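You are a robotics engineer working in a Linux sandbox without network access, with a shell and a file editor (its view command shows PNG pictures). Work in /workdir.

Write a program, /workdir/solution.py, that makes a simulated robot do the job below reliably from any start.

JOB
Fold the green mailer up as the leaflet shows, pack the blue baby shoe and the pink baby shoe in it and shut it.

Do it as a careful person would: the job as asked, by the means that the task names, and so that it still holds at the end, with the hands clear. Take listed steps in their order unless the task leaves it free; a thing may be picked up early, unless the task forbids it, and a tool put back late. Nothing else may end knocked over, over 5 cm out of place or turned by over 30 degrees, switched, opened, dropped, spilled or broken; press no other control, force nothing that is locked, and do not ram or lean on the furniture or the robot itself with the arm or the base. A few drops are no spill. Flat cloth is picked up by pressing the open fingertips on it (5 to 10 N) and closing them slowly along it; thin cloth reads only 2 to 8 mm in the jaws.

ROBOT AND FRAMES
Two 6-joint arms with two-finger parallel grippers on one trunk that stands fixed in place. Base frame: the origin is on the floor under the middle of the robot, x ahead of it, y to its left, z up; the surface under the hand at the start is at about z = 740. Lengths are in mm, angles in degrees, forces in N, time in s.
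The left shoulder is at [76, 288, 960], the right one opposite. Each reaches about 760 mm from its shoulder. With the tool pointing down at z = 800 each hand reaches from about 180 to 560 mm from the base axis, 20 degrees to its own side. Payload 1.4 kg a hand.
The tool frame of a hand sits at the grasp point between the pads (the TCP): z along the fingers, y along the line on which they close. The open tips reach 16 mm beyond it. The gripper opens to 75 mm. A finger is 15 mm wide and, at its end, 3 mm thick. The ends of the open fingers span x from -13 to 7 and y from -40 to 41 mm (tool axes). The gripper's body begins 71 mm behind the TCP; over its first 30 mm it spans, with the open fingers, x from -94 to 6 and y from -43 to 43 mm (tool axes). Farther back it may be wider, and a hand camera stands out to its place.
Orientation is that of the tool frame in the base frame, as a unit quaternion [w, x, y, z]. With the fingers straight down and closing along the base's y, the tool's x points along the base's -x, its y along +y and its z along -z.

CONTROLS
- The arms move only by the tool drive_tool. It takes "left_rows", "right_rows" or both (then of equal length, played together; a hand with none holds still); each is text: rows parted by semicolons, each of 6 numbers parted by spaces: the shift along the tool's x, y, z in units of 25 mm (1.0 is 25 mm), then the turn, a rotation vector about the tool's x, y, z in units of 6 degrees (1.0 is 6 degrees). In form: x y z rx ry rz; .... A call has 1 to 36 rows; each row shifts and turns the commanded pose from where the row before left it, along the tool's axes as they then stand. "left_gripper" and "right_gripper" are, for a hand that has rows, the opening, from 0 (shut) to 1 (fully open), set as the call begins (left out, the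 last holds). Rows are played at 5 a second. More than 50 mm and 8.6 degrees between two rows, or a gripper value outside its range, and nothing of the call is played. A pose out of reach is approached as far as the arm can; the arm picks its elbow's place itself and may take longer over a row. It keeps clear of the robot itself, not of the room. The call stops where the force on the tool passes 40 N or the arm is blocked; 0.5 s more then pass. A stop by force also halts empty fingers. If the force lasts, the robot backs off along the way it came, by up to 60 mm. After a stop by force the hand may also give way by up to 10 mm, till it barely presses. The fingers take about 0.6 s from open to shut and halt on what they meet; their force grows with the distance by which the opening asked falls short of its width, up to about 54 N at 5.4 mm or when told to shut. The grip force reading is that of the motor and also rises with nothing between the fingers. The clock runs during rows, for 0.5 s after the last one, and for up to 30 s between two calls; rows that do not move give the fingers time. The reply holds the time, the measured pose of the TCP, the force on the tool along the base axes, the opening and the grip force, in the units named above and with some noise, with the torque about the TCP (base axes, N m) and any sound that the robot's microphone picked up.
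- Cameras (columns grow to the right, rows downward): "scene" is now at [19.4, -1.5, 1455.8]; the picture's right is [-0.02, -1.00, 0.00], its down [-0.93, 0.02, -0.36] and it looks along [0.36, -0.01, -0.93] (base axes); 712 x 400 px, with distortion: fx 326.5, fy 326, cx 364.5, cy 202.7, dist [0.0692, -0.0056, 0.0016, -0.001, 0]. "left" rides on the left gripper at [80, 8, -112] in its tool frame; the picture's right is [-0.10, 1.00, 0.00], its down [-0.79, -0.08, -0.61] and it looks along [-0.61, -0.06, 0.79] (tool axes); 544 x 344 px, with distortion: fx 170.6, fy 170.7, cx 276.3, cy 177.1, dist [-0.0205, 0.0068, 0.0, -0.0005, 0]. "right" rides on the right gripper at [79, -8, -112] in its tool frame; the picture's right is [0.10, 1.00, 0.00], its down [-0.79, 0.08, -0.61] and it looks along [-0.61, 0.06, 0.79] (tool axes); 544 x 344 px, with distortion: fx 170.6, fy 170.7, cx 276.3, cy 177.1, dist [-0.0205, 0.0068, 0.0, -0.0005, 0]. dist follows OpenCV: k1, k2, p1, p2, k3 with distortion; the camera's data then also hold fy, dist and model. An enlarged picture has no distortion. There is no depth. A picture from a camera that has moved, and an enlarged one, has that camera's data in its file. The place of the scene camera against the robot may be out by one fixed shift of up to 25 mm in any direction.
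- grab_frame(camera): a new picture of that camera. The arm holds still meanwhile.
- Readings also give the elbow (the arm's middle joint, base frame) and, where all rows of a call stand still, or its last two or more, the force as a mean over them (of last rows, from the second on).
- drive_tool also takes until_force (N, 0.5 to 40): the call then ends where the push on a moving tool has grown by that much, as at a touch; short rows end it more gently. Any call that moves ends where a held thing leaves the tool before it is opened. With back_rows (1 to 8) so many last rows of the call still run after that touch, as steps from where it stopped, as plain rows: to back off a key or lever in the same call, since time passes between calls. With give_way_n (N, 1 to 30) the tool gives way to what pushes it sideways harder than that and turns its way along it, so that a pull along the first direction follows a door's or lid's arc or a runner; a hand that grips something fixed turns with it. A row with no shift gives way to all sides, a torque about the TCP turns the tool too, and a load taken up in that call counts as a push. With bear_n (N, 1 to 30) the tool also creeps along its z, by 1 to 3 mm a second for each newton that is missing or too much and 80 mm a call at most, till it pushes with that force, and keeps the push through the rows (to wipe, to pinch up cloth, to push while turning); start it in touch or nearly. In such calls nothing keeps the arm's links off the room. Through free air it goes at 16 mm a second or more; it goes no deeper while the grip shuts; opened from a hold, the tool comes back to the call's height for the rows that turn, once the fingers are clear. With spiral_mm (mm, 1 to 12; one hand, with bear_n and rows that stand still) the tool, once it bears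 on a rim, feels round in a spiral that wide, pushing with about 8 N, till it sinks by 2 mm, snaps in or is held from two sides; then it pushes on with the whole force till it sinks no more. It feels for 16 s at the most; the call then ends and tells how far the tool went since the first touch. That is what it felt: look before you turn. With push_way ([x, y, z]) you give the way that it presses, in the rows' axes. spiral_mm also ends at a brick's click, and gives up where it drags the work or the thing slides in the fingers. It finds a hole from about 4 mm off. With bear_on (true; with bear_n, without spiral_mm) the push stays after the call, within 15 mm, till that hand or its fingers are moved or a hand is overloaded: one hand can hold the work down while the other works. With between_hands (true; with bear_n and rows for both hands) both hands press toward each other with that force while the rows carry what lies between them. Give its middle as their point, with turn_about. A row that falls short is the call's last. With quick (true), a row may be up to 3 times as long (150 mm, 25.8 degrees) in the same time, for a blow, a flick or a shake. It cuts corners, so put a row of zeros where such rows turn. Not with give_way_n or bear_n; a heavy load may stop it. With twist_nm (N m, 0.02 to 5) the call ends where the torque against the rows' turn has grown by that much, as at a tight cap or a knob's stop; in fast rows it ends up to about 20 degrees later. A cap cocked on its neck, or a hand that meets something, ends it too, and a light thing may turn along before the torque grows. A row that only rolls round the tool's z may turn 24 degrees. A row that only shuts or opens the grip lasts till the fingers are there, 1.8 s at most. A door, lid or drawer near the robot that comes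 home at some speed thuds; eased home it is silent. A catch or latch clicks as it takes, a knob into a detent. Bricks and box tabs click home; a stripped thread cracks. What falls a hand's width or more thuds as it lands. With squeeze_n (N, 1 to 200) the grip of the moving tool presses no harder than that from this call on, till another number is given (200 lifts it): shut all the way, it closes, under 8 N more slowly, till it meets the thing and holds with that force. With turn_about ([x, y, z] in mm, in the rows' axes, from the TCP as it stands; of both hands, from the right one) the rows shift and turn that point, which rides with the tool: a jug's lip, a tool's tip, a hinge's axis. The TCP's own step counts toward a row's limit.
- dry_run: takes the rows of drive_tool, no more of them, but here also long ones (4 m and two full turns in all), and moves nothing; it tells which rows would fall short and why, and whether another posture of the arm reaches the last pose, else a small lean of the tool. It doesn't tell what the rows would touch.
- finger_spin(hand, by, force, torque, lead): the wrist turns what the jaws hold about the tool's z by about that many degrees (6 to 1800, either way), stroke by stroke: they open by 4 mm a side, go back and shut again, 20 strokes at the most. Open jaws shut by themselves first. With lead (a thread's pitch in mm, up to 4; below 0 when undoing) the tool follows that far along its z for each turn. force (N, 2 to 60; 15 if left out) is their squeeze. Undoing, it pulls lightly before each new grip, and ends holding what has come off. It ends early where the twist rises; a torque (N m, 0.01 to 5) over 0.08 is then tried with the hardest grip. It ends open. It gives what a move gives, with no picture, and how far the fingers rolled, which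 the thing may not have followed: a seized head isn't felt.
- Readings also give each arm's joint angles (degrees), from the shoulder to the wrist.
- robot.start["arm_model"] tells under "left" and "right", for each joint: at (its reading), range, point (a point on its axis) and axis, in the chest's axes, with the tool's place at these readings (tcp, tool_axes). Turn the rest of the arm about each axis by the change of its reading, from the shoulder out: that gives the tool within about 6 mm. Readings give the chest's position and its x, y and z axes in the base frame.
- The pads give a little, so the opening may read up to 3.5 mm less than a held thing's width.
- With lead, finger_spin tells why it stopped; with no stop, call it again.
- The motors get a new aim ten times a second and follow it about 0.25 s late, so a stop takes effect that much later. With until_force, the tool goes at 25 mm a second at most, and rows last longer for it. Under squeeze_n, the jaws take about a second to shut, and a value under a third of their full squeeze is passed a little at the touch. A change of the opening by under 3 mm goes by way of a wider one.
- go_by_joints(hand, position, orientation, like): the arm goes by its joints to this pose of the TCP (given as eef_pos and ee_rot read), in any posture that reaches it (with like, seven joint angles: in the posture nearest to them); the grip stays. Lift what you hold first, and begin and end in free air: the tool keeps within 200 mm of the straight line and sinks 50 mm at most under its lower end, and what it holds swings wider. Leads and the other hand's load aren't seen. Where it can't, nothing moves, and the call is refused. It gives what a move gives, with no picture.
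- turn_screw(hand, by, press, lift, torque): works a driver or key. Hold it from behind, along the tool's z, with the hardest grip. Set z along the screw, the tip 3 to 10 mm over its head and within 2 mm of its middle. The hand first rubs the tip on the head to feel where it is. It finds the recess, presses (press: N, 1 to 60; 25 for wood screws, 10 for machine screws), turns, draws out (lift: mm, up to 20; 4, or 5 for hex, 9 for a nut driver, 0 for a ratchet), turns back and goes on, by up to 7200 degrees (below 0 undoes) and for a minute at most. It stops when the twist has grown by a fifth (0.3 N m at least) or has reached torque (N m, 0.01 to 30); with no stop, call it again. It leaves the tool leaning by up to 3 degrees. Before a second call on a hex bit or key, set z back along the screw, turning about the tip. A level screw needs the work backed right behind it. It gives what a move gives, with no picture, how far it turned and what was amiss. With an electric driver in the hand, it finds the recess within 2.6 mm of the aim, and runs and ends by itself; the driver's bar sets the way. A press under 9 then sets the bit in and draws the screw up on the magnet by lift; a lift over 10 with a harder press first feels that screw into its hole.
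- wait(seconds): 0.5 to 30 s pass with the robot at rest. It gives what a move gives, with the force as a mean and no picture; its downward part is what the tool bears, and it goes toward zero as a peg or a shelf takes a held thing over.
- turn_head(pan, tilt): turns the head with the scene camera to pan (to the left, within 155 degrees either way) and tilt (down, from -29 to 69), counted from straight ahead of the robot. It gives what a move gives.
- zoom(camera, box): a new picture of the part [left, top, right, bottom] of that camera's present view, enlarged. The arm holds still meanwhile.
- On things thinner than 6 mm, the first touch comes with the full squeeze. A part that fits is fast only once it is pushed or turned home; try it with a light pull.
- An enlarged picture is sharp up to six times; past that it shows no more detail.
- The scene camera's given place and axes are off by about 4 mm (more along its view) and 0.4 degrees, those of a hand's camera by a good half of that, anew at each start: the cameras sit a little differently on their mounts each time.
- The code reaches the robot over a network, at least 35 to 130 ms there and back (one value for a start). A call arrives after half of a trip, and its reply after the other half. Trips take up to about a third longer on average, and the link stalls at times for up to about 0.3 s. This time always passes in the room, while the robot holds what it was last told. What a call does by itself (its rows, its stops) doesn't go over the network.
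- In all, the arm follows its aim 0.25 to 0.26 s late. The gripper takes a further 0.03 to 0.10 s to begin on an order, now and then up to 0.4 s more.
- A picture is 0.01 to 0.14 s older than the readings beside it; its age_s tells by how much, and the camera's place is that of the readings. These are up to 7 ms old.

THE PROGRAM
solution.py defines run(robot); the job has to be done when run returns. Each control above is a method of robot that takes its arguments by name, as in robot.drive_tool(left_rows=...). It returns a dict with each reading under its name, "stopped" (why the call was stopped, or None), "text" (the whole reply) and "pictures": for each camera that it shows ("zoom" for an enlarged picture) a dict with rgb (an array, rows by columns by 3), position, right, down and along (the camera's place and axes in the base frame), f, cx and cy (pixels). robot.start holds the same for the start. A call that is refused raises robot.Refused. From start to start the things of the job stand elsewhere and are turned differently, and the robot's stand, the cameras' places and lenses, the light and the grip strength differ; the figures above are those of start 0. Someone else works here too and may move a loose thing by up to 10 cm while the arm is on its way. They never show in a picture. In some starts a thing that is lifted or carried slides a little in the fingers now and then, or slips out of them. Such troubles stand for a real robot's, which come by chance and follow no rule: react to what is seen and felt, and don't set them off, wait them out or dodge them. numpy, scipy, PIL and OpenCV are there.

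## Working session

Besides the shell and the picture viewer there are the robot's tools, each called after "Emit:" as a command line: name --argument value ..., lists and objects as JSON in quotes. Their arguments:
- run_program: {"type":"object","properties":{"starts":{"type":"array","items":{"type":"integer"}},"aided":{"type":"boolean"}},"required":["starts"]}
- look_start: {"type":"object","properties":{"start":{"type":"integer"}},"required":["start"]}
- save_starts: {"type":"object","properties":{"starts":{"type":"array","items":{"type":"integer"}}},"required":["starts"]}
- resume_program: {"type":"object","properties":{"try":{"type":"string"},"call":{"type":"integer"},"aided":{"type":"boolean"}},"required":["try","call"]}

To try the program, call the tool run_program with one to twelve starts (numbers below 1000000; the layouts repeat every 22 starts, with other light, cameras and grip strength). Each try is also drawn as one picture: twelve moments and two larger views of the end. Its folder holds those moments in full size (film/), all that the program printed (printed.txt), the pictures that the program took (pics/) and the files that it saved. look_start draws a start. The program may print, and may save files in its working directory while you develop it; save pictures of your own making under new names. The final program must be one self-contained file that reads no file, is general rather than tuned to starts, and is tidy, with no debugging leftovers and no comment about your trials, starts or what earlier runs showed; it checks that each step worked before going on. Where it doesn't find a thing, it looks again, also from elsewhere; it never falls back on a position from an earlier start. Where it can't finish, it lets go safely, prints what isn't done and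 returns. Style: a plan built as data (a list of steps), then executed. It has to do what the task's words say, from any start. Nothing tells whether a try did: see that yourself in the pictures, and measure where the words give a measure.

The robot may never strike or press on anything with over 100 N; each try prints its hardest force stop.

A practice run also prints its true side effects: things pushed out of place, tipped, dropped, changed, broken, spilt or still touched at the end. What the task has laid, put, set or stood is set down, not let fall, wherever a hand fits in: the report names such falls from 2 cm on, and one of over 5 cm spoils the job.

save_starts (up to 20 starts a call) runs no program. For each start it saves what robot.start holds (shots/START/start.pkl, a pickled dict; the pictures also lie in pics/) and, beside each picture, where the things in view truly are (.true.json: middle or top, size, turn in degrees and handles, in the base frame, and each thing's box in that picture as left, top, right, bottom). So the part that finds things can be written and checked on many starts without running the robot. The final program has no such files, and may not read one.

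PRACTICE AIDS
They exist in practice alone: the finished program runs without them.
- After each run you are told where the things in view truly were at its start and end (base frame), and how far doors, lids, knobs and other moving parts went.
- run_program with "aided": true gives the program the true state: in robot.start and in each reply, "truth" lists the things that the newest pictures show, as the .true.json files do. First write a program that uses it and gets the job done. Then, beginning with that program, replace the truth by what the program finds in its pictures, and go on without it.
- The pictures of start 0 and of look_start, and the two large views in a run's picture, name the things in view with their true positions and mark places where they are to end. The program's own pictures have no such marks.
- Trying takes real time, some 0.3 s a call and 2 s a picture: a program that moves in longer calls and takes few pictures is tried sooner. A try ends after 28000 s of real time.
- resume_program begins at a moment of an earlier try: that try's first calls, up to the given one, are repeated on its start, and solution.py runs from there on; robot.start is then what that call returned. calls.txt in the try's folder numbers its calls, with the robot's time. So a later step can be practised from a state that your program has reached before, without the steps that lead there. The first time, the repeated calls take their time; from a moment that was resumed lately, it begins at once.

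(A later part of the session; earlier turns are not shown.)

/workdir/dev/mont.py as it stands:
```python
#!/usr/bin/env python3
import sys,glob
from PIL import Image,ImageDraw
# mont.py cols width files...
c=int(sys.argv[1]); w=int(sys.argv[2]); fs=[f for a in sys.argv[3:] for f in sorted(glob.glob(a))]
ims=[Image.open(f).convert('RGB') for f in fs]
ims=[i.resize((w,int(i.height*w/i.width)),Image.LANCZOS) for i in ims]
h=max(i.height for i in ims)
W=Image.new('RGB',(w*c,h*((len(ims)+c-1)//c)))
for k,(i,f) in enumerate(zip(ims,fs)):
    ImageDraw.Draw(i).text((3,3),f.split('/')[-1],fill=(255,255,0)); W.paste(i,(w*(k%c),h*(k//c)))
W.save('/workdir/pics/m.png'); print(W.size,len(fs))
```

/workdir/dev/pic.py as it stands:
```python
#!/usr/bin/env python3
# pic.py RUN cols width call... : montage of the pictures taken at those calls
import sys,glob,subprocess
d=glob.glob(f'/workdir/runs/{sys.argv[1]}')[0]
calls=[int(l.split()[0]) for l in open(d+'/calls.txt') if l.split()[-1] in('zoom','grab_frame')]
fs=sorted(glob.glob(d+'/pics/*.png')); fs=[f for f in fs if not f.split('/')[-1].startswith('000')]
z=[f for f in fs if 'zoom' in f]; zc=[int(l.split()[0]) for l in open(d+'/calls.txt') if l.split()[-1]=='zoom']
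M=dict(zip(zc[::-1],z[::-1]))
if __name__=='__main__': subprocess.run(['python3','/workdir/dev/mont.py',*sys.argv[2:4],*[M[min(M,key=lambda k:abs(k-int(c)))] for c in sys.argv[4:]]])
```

```bash
cd /workdir/dev; D=../runs/083_start36; grep -E "^(42[6-9]|43[0-4]|49[0-9]|50[01]) " $D/trace.txt | cut -d'|' -f1,2 | cut -c1-130;  grep -E "^(62[6-9]|63[0-5]) " $D/trace.txt | cut -d'|' -f1,3 | cut -c1-130; python3 pic.py 083_start36 3 620 494 502 606 628 630 646
```

```text
426 1049.7 clamp>settle | l [229.8 -21.9 125. ] e[2.5  2.3 -1.6] F[-0.7 -1.1  0.3] w0 q[-6  41  79  71  55 -12] 
427 1053.3 clamp>grip | l [229.8 -21.9 125. ] e[2.4  2.3 -1.6] F[-0.6 -1.1 -0.2] w0 q[-6  41  79  71  55 -12] 
428 1054.7 take_hold>clamp | l [229.8 -21.9 125. ] e[2.4  2.3 -1.7] F[-0.7  0.2  0.9] w0 q[-6  41  79  71  55 -12] 
430 1058.0 roll_side>raise_side | l [255.  22.  25.] e[-0.8 -3.8 -1.5] F[0.3 -0.1  1. ] w0 q[-6  32 126 -10  64   6] 
431 1059.3 raise_side>touch | l [252.   22.   12.6] e[0.3 -0.1 -0. ] F[1.6 -0.4  2.1] w0 q[-6  35 127 -15  64   7] 
432 1060.7 raise_side>touch | l [252.   22.    6.6] e[0.1 -0.3 -1.1] F[0.2 -1.9  1.7] w0 q[-6  36 127 -16  64   7] 
433 1062.2 raise_side>touch | l [252.   22.    2.6] e[0.4 -1.  -0.5] F[0.1 -3.   4.4] w0 q[-6  37 127 -16  64   7] 
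434 1063.7 roll_side>raise_side | l [79.7  22.  126.9] e[169.6    2.5 -122.2] F[-0.9 -2.   0.5] w0 q[-5  36 128 -18  66   8] 
490 1184.0 park>withdraw | l [232.3 -27.1 125. ] e[0.9 -0.6 -1.4] F[-0.5 -0.7  0.1] w31 q[-5  46  70  75  54 -13] 
491 1186.2 seek_shoe>park | l [424.1 -184.7  210. ] e[-1.8 -0.7 -0.6] F[0.3 2.4 0.5] w31 q[-27  13  92  81  88 -29] 
495 1188.3 pick_up>park | l [424.1 -184.7  210. ] e[-0.1 -0.4  0.1] F[2.1 2.6 0.8] w31 q[-27  13  92  81  89 -30] 
496 1191.0 pack>pick_up | l [341.3 -14.8 110. ] e[-1.2 -3.  -0.7] F[0.1 -0.2  0.5] w74 q[-6  46  65  74  88 -11] 
498 1192.9 pack>pick_up | l [342.2 -15.   70. ] e[-1.6 -2.8 -0.2] F[-0.9 -1.7  0.7] w74 q[-6  49  70  67  88 -10] 
499 1193.9 pick_up>settle | l [342.2 -15.   70. ] e[0.3  0.3 -0.7] F[-1.3 -3.5  0.1] w74 q[-6  49  69  67  88 -11] 
500 1196.2 pack>pick_up | l [342.2 -15.   18. ] e[-0.2  0.1  1.3] F[-0.4  0.7  1.9] w74 q[-6  54  73  59  88 -11] 
501 1201.9 pick_up>grip | l [342.2 -15.   18. ] e[0.5 0.3 0. ] F[-0.5  0.4  0.8] w0 q[-6  54  73  58  88 -10] 
627 1412.7 fold_wing | r [108.1  98.2 108.2] e[-1.   1.7 20. ] F[0.3 -0.7  1.6] w0 q[3  28 115 -14  33 -39]  
629 1417.6 fold_wing | r [44.9  59.1 112.9] e[3.6 19.8 25.5] F[6.4 -2.3  3.1] w0 q[14  24 122 -28  45 -29]  
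631 1428.4 fold_wing | r [44.9  59.1 112.9] e[3.3 20.8 25.1] F[5.3 0.6 1.9] w0 q[14  24 122 -29  45 -29]  
632 1431.3 fold_wing | r [91.1  42.8 114.9] e[-1.  13.  17.5] F[-0.4  1.  -0.9] w0 q[8  20 129 -26  39 -33]  
634 1432.8 fold_wing | r [150.  10. 125.] e[-1.7 11.4 14.3] F[-0.3  2.1 -1.5] w0 q[-1  10 138 -17  32 -42]  
(1860, 692) 6
```

View /workdir/pics/m.png

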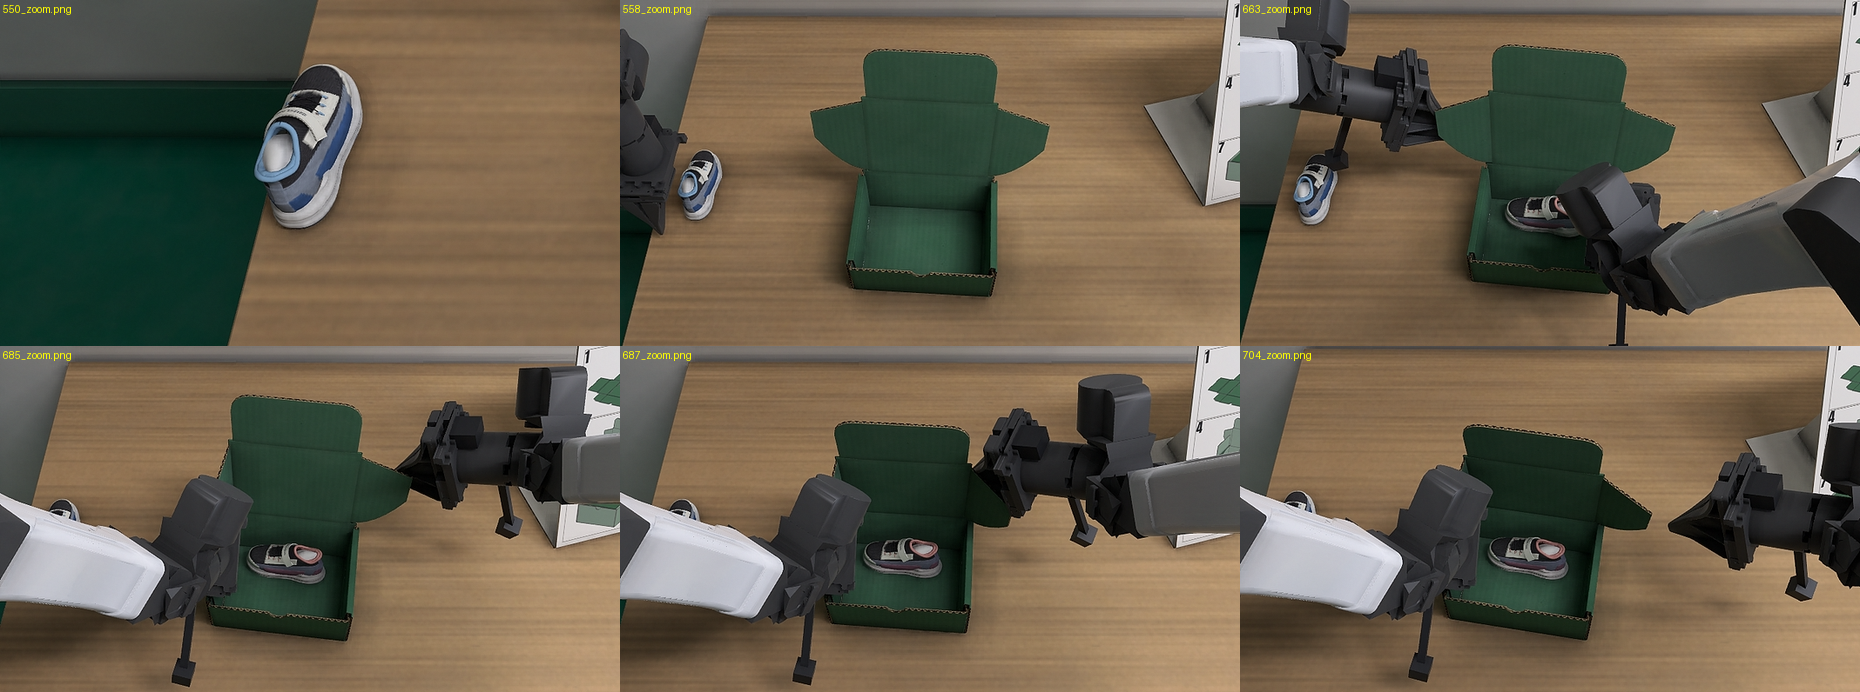

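```bash
cd /workdir/dev; D=../runs/083_start36; grep -E "^(59[6-9]|60[0-5]|61[4-9]|62[0-7]|63[6-9]) " $D/trace.txt | cut -d'|' -f1,3 | cut -c1-170
```

```text
596 1342.7 take_hold>clamp | r [84.6 -12.   97. ] e[-6.4  8.3 16.4] F[1.  -1.7  0.6] w33 q[40  13 126  -2 119  33]  
597 1343.8 clamp>settle | r [84.6 -12.   97. ] e[4.2 -0.5 -0.2] F[0.9 -0.8  1.5] w33 q[41  14 130  -5 119  34]  
598 1344.9 clamp>settle | r [84.6 -12.   97. ] e[-0.5  0.5 -0.4] F[2.8 -1.2  0.9] w33 q[41  14 129  -5 119  34]  
599 1346.5 take_hold>clamp | r [84.6 -12.   47. ] e[-1.6  3.2 -0.6] F[1.2 -0.1  1.9] w33 q[41  24 131 -17 120  35]  
600 1347.6 clamp>settle | r [84.6 -12.   47. ] e[0.3 -0.1 -2.7] F[-1.   1.9 -1.1] w33 q[41  24 132 -17 120  35]  
601 1348.6 clamp>settle | r [84.6 -12.   47. ] e[-1.1  0.5 -0.1] F[-0.1  1.4 -1.6] w33 q[41  23 132 -17 120  35]  
602 1352.6 clamp>grip | r [84.6 -12.   47. ] e[-0.6  0.3  0.1] F[-0.3 -0.6  0.3] w9 q[41  23 132 -17 120  35]  
603 1354.1 take_hold>clamp | r [84.6 -12.   47. ] e[-0.3 -0.5 -1.9] F[0.5 -2.2  8.5] w9 q[41  24 132 -17 119  35]  
605 1358.6 fold_wing | r [82.9 -11.4  47. ] e[0.8 -0.3 -2. ] F[2.  -2.4  8.1] w9 q[41  24 132 -17 120  35]  
614 1382.2 withdraw | r [82.9 -11.4  47. ] e[-0.1  0.5 -1.8] F[0.6 -0.7  6.2] w9 q[41  24 132 -17 120  36]  
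616 1390.9 withdraw>let_go | r [81.2 -12.7  49. ] e[1.2  0.7 -0.8] F[0.3  1.2 -2.3] w9 q[41  23 132 -16 120  35]  
617 1392.8 let_go>grip | r [81.2 -12.7  49. ] e[0.4 1.1 0.4] F[0.6  1.  -2.3] w31 q[41  23 132 -16 120  35]  
618 1395.6 withdraw | r [230. -20. 125.] e[-0.  12.8  6.8] F[0.4 -3.1  0.6] w31 q[-9  22 105  45  53   0]  
619 1398.5 take_hold>clamp | r [230. -20. 125.] e[-1.3  5.8  9.4] F[-0.8 -1.7  0. ] w31 q[-9  22 104  47  52  -1]  
620 1399.5 clamp>settle | r [230. -20. 125.] e[-1.3  5.9  9.5] F[-0.7 -2.2  0.7] w31 q[-9  22 104  47  52  -1]  
621 1400.6 clamp>settle | r [230. -20. 125.] e[-1.3  5.9  9.5] F[-0.2 -1.6  0.1] w31 q[-9  22 104  47  52  -1]  
622 1402.2 take_hold>clamp | r [230. -20. 125.] e[-1.3  6.   9.5] F[-0.5 -2.6  0.5] w31 q[-9  22 104  47  52  -1]  
623 1403.3 clamp>settle | r [230. -20. 125.] e[-1.3  6.   9.5] F[-0.3 -1.5 -0.3] w31 q[-9  22 104  47  52  -1]  
624 1406.9 clamp>grip | r [230. -20. 125.] e[-1.4  6.1  9.5] F[0.1 -1.6  0.3] w31 q[-9  22 104  47  52  -1]  
625 1408.3 take_hold>clamp | r [230. -20. 125.] e[-1.4  6.1  9.5] F[-0.9 -0.8  0.6] w31 q[-9  22 104  47  52  -1]  
627 1412.7 fold_wing | r [108.1  98.2 108.2] e[-1.   1.7 20. ] F[0.3 -0.7  1.6] w0 q[3  28 115 -14  33 -39]  
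636 1436.4 withdraw | r [230. -20. 125.] e[-4.3  9.3  9.9] F[-0.7 -2.3  0. ] w0 q[-10  20 108  45  51  -2]  
638 1445.3 fold_wing | r [108.4  93.  111.2] e[-2.7  3.8 19.9] F[1.3 -0.8  1.1] w0 q[4  26 119 -18  35 -37]  
```

```bash
cd /workdir/dev; D=../runs/083_start36; grep -E "^(56[5-9]|5[7-9][0-9]) " $D/trace.txt | cut -d'|' -f1,3 | cut -c1-150 | tr -s ' ' | tail -28
```

```text
568 1290.3 pick_up>park | r [453.4 -122. 210. ] e[-4. -2. -1.] F[0.7 -0.2 -0.4] w31 q[-34 4 101 70 85 -33] 
569 1292.3 pack>pick_up | r [535.5 -100.9 110. ] e[-5.7 0.5 -1.1] F[-2.1 -1.7 0.1] w75 q[-46 25 99 52 85 -24] 
571 1294.3 pack>pick_up | r [531.7 -101.7 70. ] e[-6. 3.6 0.9] F[0. -0.5 0.4] w75 q[-45 28 104 44 85 -24] 
572 1295.4 pick_up>settle | r [531.7 -101.7 70. ] e[-2.1 0.8 -1.4] F[-0.9 -1.2 1.4] w75 q[-46 28 104 44 85 -24] 
573 1296.4 pick_up>settle | r [531.7 -101.7 70. ] e[0.8 0.4 -0.8] F[-2.1 -1.8 1.1] w75 q[-46 28 103 44 85 -24] 
574 1298.7 pack>pick_up | r [531.7 -101.7 18. ] e[0.7 2.7 0.9] F[0.2 -1. 1.4] w75 q[-46 35 106 34 85 -24] 
575 1299.7 pick_up>settle | r [531.7 -101.7 18. ] e[-0.3 0.4 -1.2] F[0.5 0. 1. ] w75 q[-46 35 107 33 85 -24] 
576 1304.0 pick_up>grip | r [531.7 -101.7 18. ] e[-0.9 0.1 -1.8] F[0.7 0.4 0. ] w36 q[-46 35 107 33 85 -24] 
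577 1305.0 pack>pick_up | r [531.7 -101.7 33. ] e[1.1 1.4 -4.3] F[-0.6 0.2 -1.2] w36 q[-46 33 107 35 85 -24] 
578 1310.9 pack>bring_beside | r [270. -10. 33.] e[-6. 10.2 11. ] F[0.9 -2.9 0.6] w36 q[10 27 112 33 87 -75] 
580 1317.2 pack | r [-0. 5. 110.] e[-4.7 8.6 18.9] F[3.3 -2.6 -1.5] w36 q[43 38 74 46 94 -43] 
581 1318.2 pack>settle | r [-0. 5. 110.] e[3.2 -1.2 -0.8] F[-4. 2.7 -0.4] w36 q[43 38 79 43 94 -43] 
582 1319.2 pack>settle | r [-0. 5. 110.] e[-1.8 2.4 3.6] F[3.1 -2.2 -0.8] w36 q[43 38 78 43 94 -43] 
583 1322.1 pack | r [0. 22. 38.] e[-0.7 4.5 5.7] F[2.4 -3.2 0.2] w36 q[41 47 79 34 93 -43] 
584 1323.3 pack>set_down | r [0. 22. 28.6] e[-1.6 6.7 6.3] F[0.3 -1.6 0.8] w36 q[41 48 79 32 93 -43] 
585 1324.4 pack>set_down | r [0. 22. 24.6] e[-1.8 7.5 7. ] F[-0.1 -0.9 0.8] w36 q[41 49 79 32 93 -43] 
586 1325.4 pack>set_down | r [0. 22. 21.6] e[-1.5 7.2 6.5] F[0.8 -2.5 0.2] w36 q[41 49 79 31 93 -43] 
587 1326.4 pack>set_down | r [0. 22. 18.6] e[-2.3 7.4 6.8] F[-0.6 0.5 0.5] w36 q[41 50 79 30 93 -43] 
588 1327.5 pack>set_down | r [0. 22. 15.6] e[-1.6 7.6 7.4] F[-0.3 -0.7 1.6] w36 q[41 50 80 30 93 -43] 
589 1328.5 pack>set_down | r [0. 22. 12.6] e[-3.3 8.6 7. ] F[2.5 -2.6 3.2] w36 q[41 50 80 29 93 -43] 
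590 1330.5 set_down>grip | r [0. 22. 12.6] e[-2.9 8.2 6.6] F[0.4 -1.3 1.4] w44 q[41 50 80 29 93 -43] 
591 1332.8 pack>set_down | r [12.9 2.2 104.6] e[-4.8 5.2 1.7] F[-2. 2.4 -0.5] w44 q[42 37 82 40 93 -43] 
592 1335.2 pack | r [220. -20. 130.] e[0.4 -3.2 -4. ] F[-1. 2. -0.4] w44 q[18 5 122 32 87 -65] 
595 1338.8 withdraw | r [219.9 -20. 130. ] e[-0.1 -3.6 -4.6] F[-0.8 1.7 0.1] w44 q[18 5 122 32 87 -66] 
596 1342.7 take_hold>clamp | r [84.6 -12. 97. ] e[-6.4 8.3 16.4] F[1. -1.7 0.6] w33 q[40 13 126 -2 119 33] 
597 1343.8 clamp>settle | r [84.6 -12. 97. ] e[4.2 -0.5 -0.2] F[0.9 -0.8 1.5] w33 q[41 14 130 -5 119 34] 
598 1344.9 clamp>settle | r [84.6 -12. 97. ] e[-0.5 0.5 -0.4] F[2.8 -1.2 0.9] w33 q[41 14 129 -5 119 34] 
599 1346.5 take_hold>clamp | r [84.6 -12. 47. ] e[-1.6 3.2 -0.6] F[1.2 -0.1 1.9] w33 q[41 24 131 -17 120 35] 
```

```bash
cd /workdir/dev; wc -l p*.py x.py d1.py; cat p7.py; cat x.py
```

```text
    86 p0.py
   138 p1.py
   115 p1_old.py
   272 p2.py
   249 p2_old.py
   186 p3.py
   141 p3_old.py
    75 p4.py
   198 p5.py
    62 p5_old.py
   604 p6.py
   115 p7.py
     9 pic.py
    11 x.py
   103 d1.py
  2364 total


# ---------------------------------------------------------------- the plan

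# work: what one hand does; hold: how the other hand holds the mailer meanwhile; least and most: the angles that creases
# have once the step is done; watch: the creases that may move in it, each with the span that it may move in; enough: the
# share of those angles with which the work can go on.
Step = namedtuple("Step", "name hand work hold least watch most enough", defaults=(None, {}, None, {}, 0.9))

WALLS = {"back": (20, 105), "front": (10, 105), "lid": (-10, 25), "left wing": (-25, 100)}
LID = {"lid": (-10, 25), "left wing": (-25, 110), "right wing": (-10, 110), "tuck": (-5, 80)}
NEAR_SIDE = (Job.pin, ON_NEAR_SIDE)


def ears(side):
    return {f"{side} front ear": (-20, 110), f"{side} back ear": (-20, 110)}


def edge_stage(crease, hand, flap, pin, least):
    return [Step(f"lift the edge of the {crease} flap", hand, (Job.pry, flap), (Job.pin, pin), {crease: least}, {crease: (0, 50)})]


def wall_stage(wall, work):
    watch = {**WALLS, f"left {wall} ear": (-20, 5), f"right {wall} ear": (-20, 5)}
    return [Step(f"fold the {wall} wall up", "left", (work,), NEAR_SIDE, {wall: 70}, watch)]


def upright_steps(side, hold, least):
    return [Step("stand the back wall upright", "left", (Job.right_back,), NEAR_SIDE, {"back": least}, WALLS, enough=0.75),
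            Step("stand the front wall upright", side, (Job.right_front,), hold, {"front": least}, WALLS, enough=0.75)]


def ear_stage(side):
    watch = {**WALLS, **ears(side)}
    turns = [Step(f"fold the {side} {wall} ear in", side, (Job.turn_ear, way), NEAR_SIDE, {f"{side} {wall} ear": 80}, watch)
             for wall, way in (("back", 1), ("front", -1))]
    return [step for work in turns for step in (*upright_steps(side, NEAR_SIDE, 80), work)]


def side_step(side, hold):
    return Step(f"fold the {side} wall over the ears until it clicks", side, (Job.roll_side,), hold,
                {f"{side} outer": 78, f"{side} top": 78}, {**WALLS, f"{side} outer": (0, 100), f"{side} inner": (0, 130)})


# Each stage is a list of steps. Steps that are done already are passed over; a stage that fails is begun again.
PLAN = [
    [Step("find the mailer", None, (Job.survey,))],
    [Step("learn the right arm's errors", "right", (Job.calibrate,))],
    [Step("learn the left arm's errors", "left", (Job.calibrate,))],
    [Step("find the shoes and a place to work", None, (Job.plan_room,)),
     Step("set aside the shoes that are in the way", None, (Job.clear_way,)),
     Step("slide the mailer to that place", None, (Job.slide_blank,))],
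    edge_stage("right inner", "right", INNER_EDGE, ON_FAR_SIDE, 10),
    edge_stage("left inner", "left", INNER_EDGE, ON_FAR_SIDE, 10),
    edge_stage("left wing", "left", WING_EDGE, ON_LID, 9),
    edge_stage("front", "left", FRONT_EDGE, ON_BASE_REAR, 20),
    [Step("lift the back wall", "left", (Job.lift_back,), (Job.pin, ON_BASE), {"back": 25}, {**WALLS, "back": (0, 70)})],
    wall_stage("back", Job.fold_back),
    wall_stage("front", Job.fold_front),
    ear_stage("left"),
    ear_stage("right"),
    [*upright_steps("left", NEAR_SIDE, 84), side_step("right", (Job.pin, IN_BOX))],
    [Step("lay the left wing back", "left", (Job.lay_wing,), (Job.clamp,), {}, WALLS, {"left wing": 6}),
     side_step("left", (Job.clamp,))],
    [Step("pack the blue shoe", None, (Job.pack, "blue"))],
    [Step("pack the pink shoe", None, (Job.pack, "pink"))],
    [Step("fold the left wing", "left", (Job.fold_wing,), (Job.clamp,), {"left wing": 75}, LID)],
    [Step("fold the right wing", "right", (Job.fold_wing,), (Job.clamp,), {"right wing": 75}, LID)],
    [Step("fold the tuck", "right", (Job.fold_tuck,), (Job.back_up,), {"tuck": 30}, LID)],
    [Step("shut the lid", "right", (Job.shut_lid,), (Job.back_up,), {"lid": 84}, {"lid": (0, 98)})],
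]
ATTEMPTS = 5


def is_done(job, step, share=1.0):
    folds = job.mailer.folds
    return (all(folds[crease] >= share * least for crease, least in step.least.items())
            and all(folds[crease] * share <= most for crease, most in step.most.items()))


def carry_out(job, step):
    arm = step.hand and getattr(job.hands, step.hand)
    if step.hold:
        job.withdraw(arm)
        job.take_hold(job.hands.other(arm), step.hold)
    step.work[0](job, arm, *step.work[1:])
    if step.hold:
        job.withdraw(arm)
        job.look(step.watch)
    if not is_done(job, step, step.enough):
        raise FellShort("it measures " + ", ".join(f"{crease} {job.mailer.folds[crease]:.0f} degrees"
                                                   for crease in {**step.least, **step.most}))


def run_stage(job, stage):
    for _ in range(ATTEMPTS):
        try:
            for step in stage:
                if not (step.hold and is_done(job, step)):
                    carry_out(job, step)
            return True
        except Failed as trouble:
            print(f"Trouble in the step '{step.name}': {trouble}.")
            if not isinstance(trouble, FellShort):
                job.recover(step.watch)
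    return False


def run(robot):
    job = Job(robot)
    for number, stage in enumerate(PLAN):
        if not run_stage(job, stage):
            print("Not done: " + "; ".join(later[-1].name for later in PLAN[number:]) + ".")
            break
    job.clear_hands()
ATTEMPTS=3; KEEP_GOING=True
def cam(job,arm): job.robot.grab_frame(camera=arm.name)
hook(Job,'raise_side',lambda r,j,a: (peek(j,'raised'),cam(j,a)))
hook(Job,'seat',lambda r,j,a,s: (peek(j,'seated %s w%.0f'%(r,a.opening))),lambda j,a,s: (peek(j,'seat'),cam(j,a)))
def _after_move(r,h,*a,**k):
    fn=[f.name for f in traceback.extract_stack()]
    for n in ('fold_wing','fold_tuck','shut_lid'):
        if n in fn and 'withdraw' not in fn:
            j=DEVJOB[0]; j.eyes.mailer_view(j.mailer); T=j.robot.truth
            with open('lid.txt','a') as f: print(j.robot.n,n,{abbr(short(k)):round(v['now']) for k,v in T.items() if 'now' in v and k in j.robot.fresh and any(w in k for w in('lid','tuck','back wall'))},T['green mailer']['centre'][:2],T['green mailer']['yaw'],file=f)
hook(Hands,'move_together',_after_move)
```

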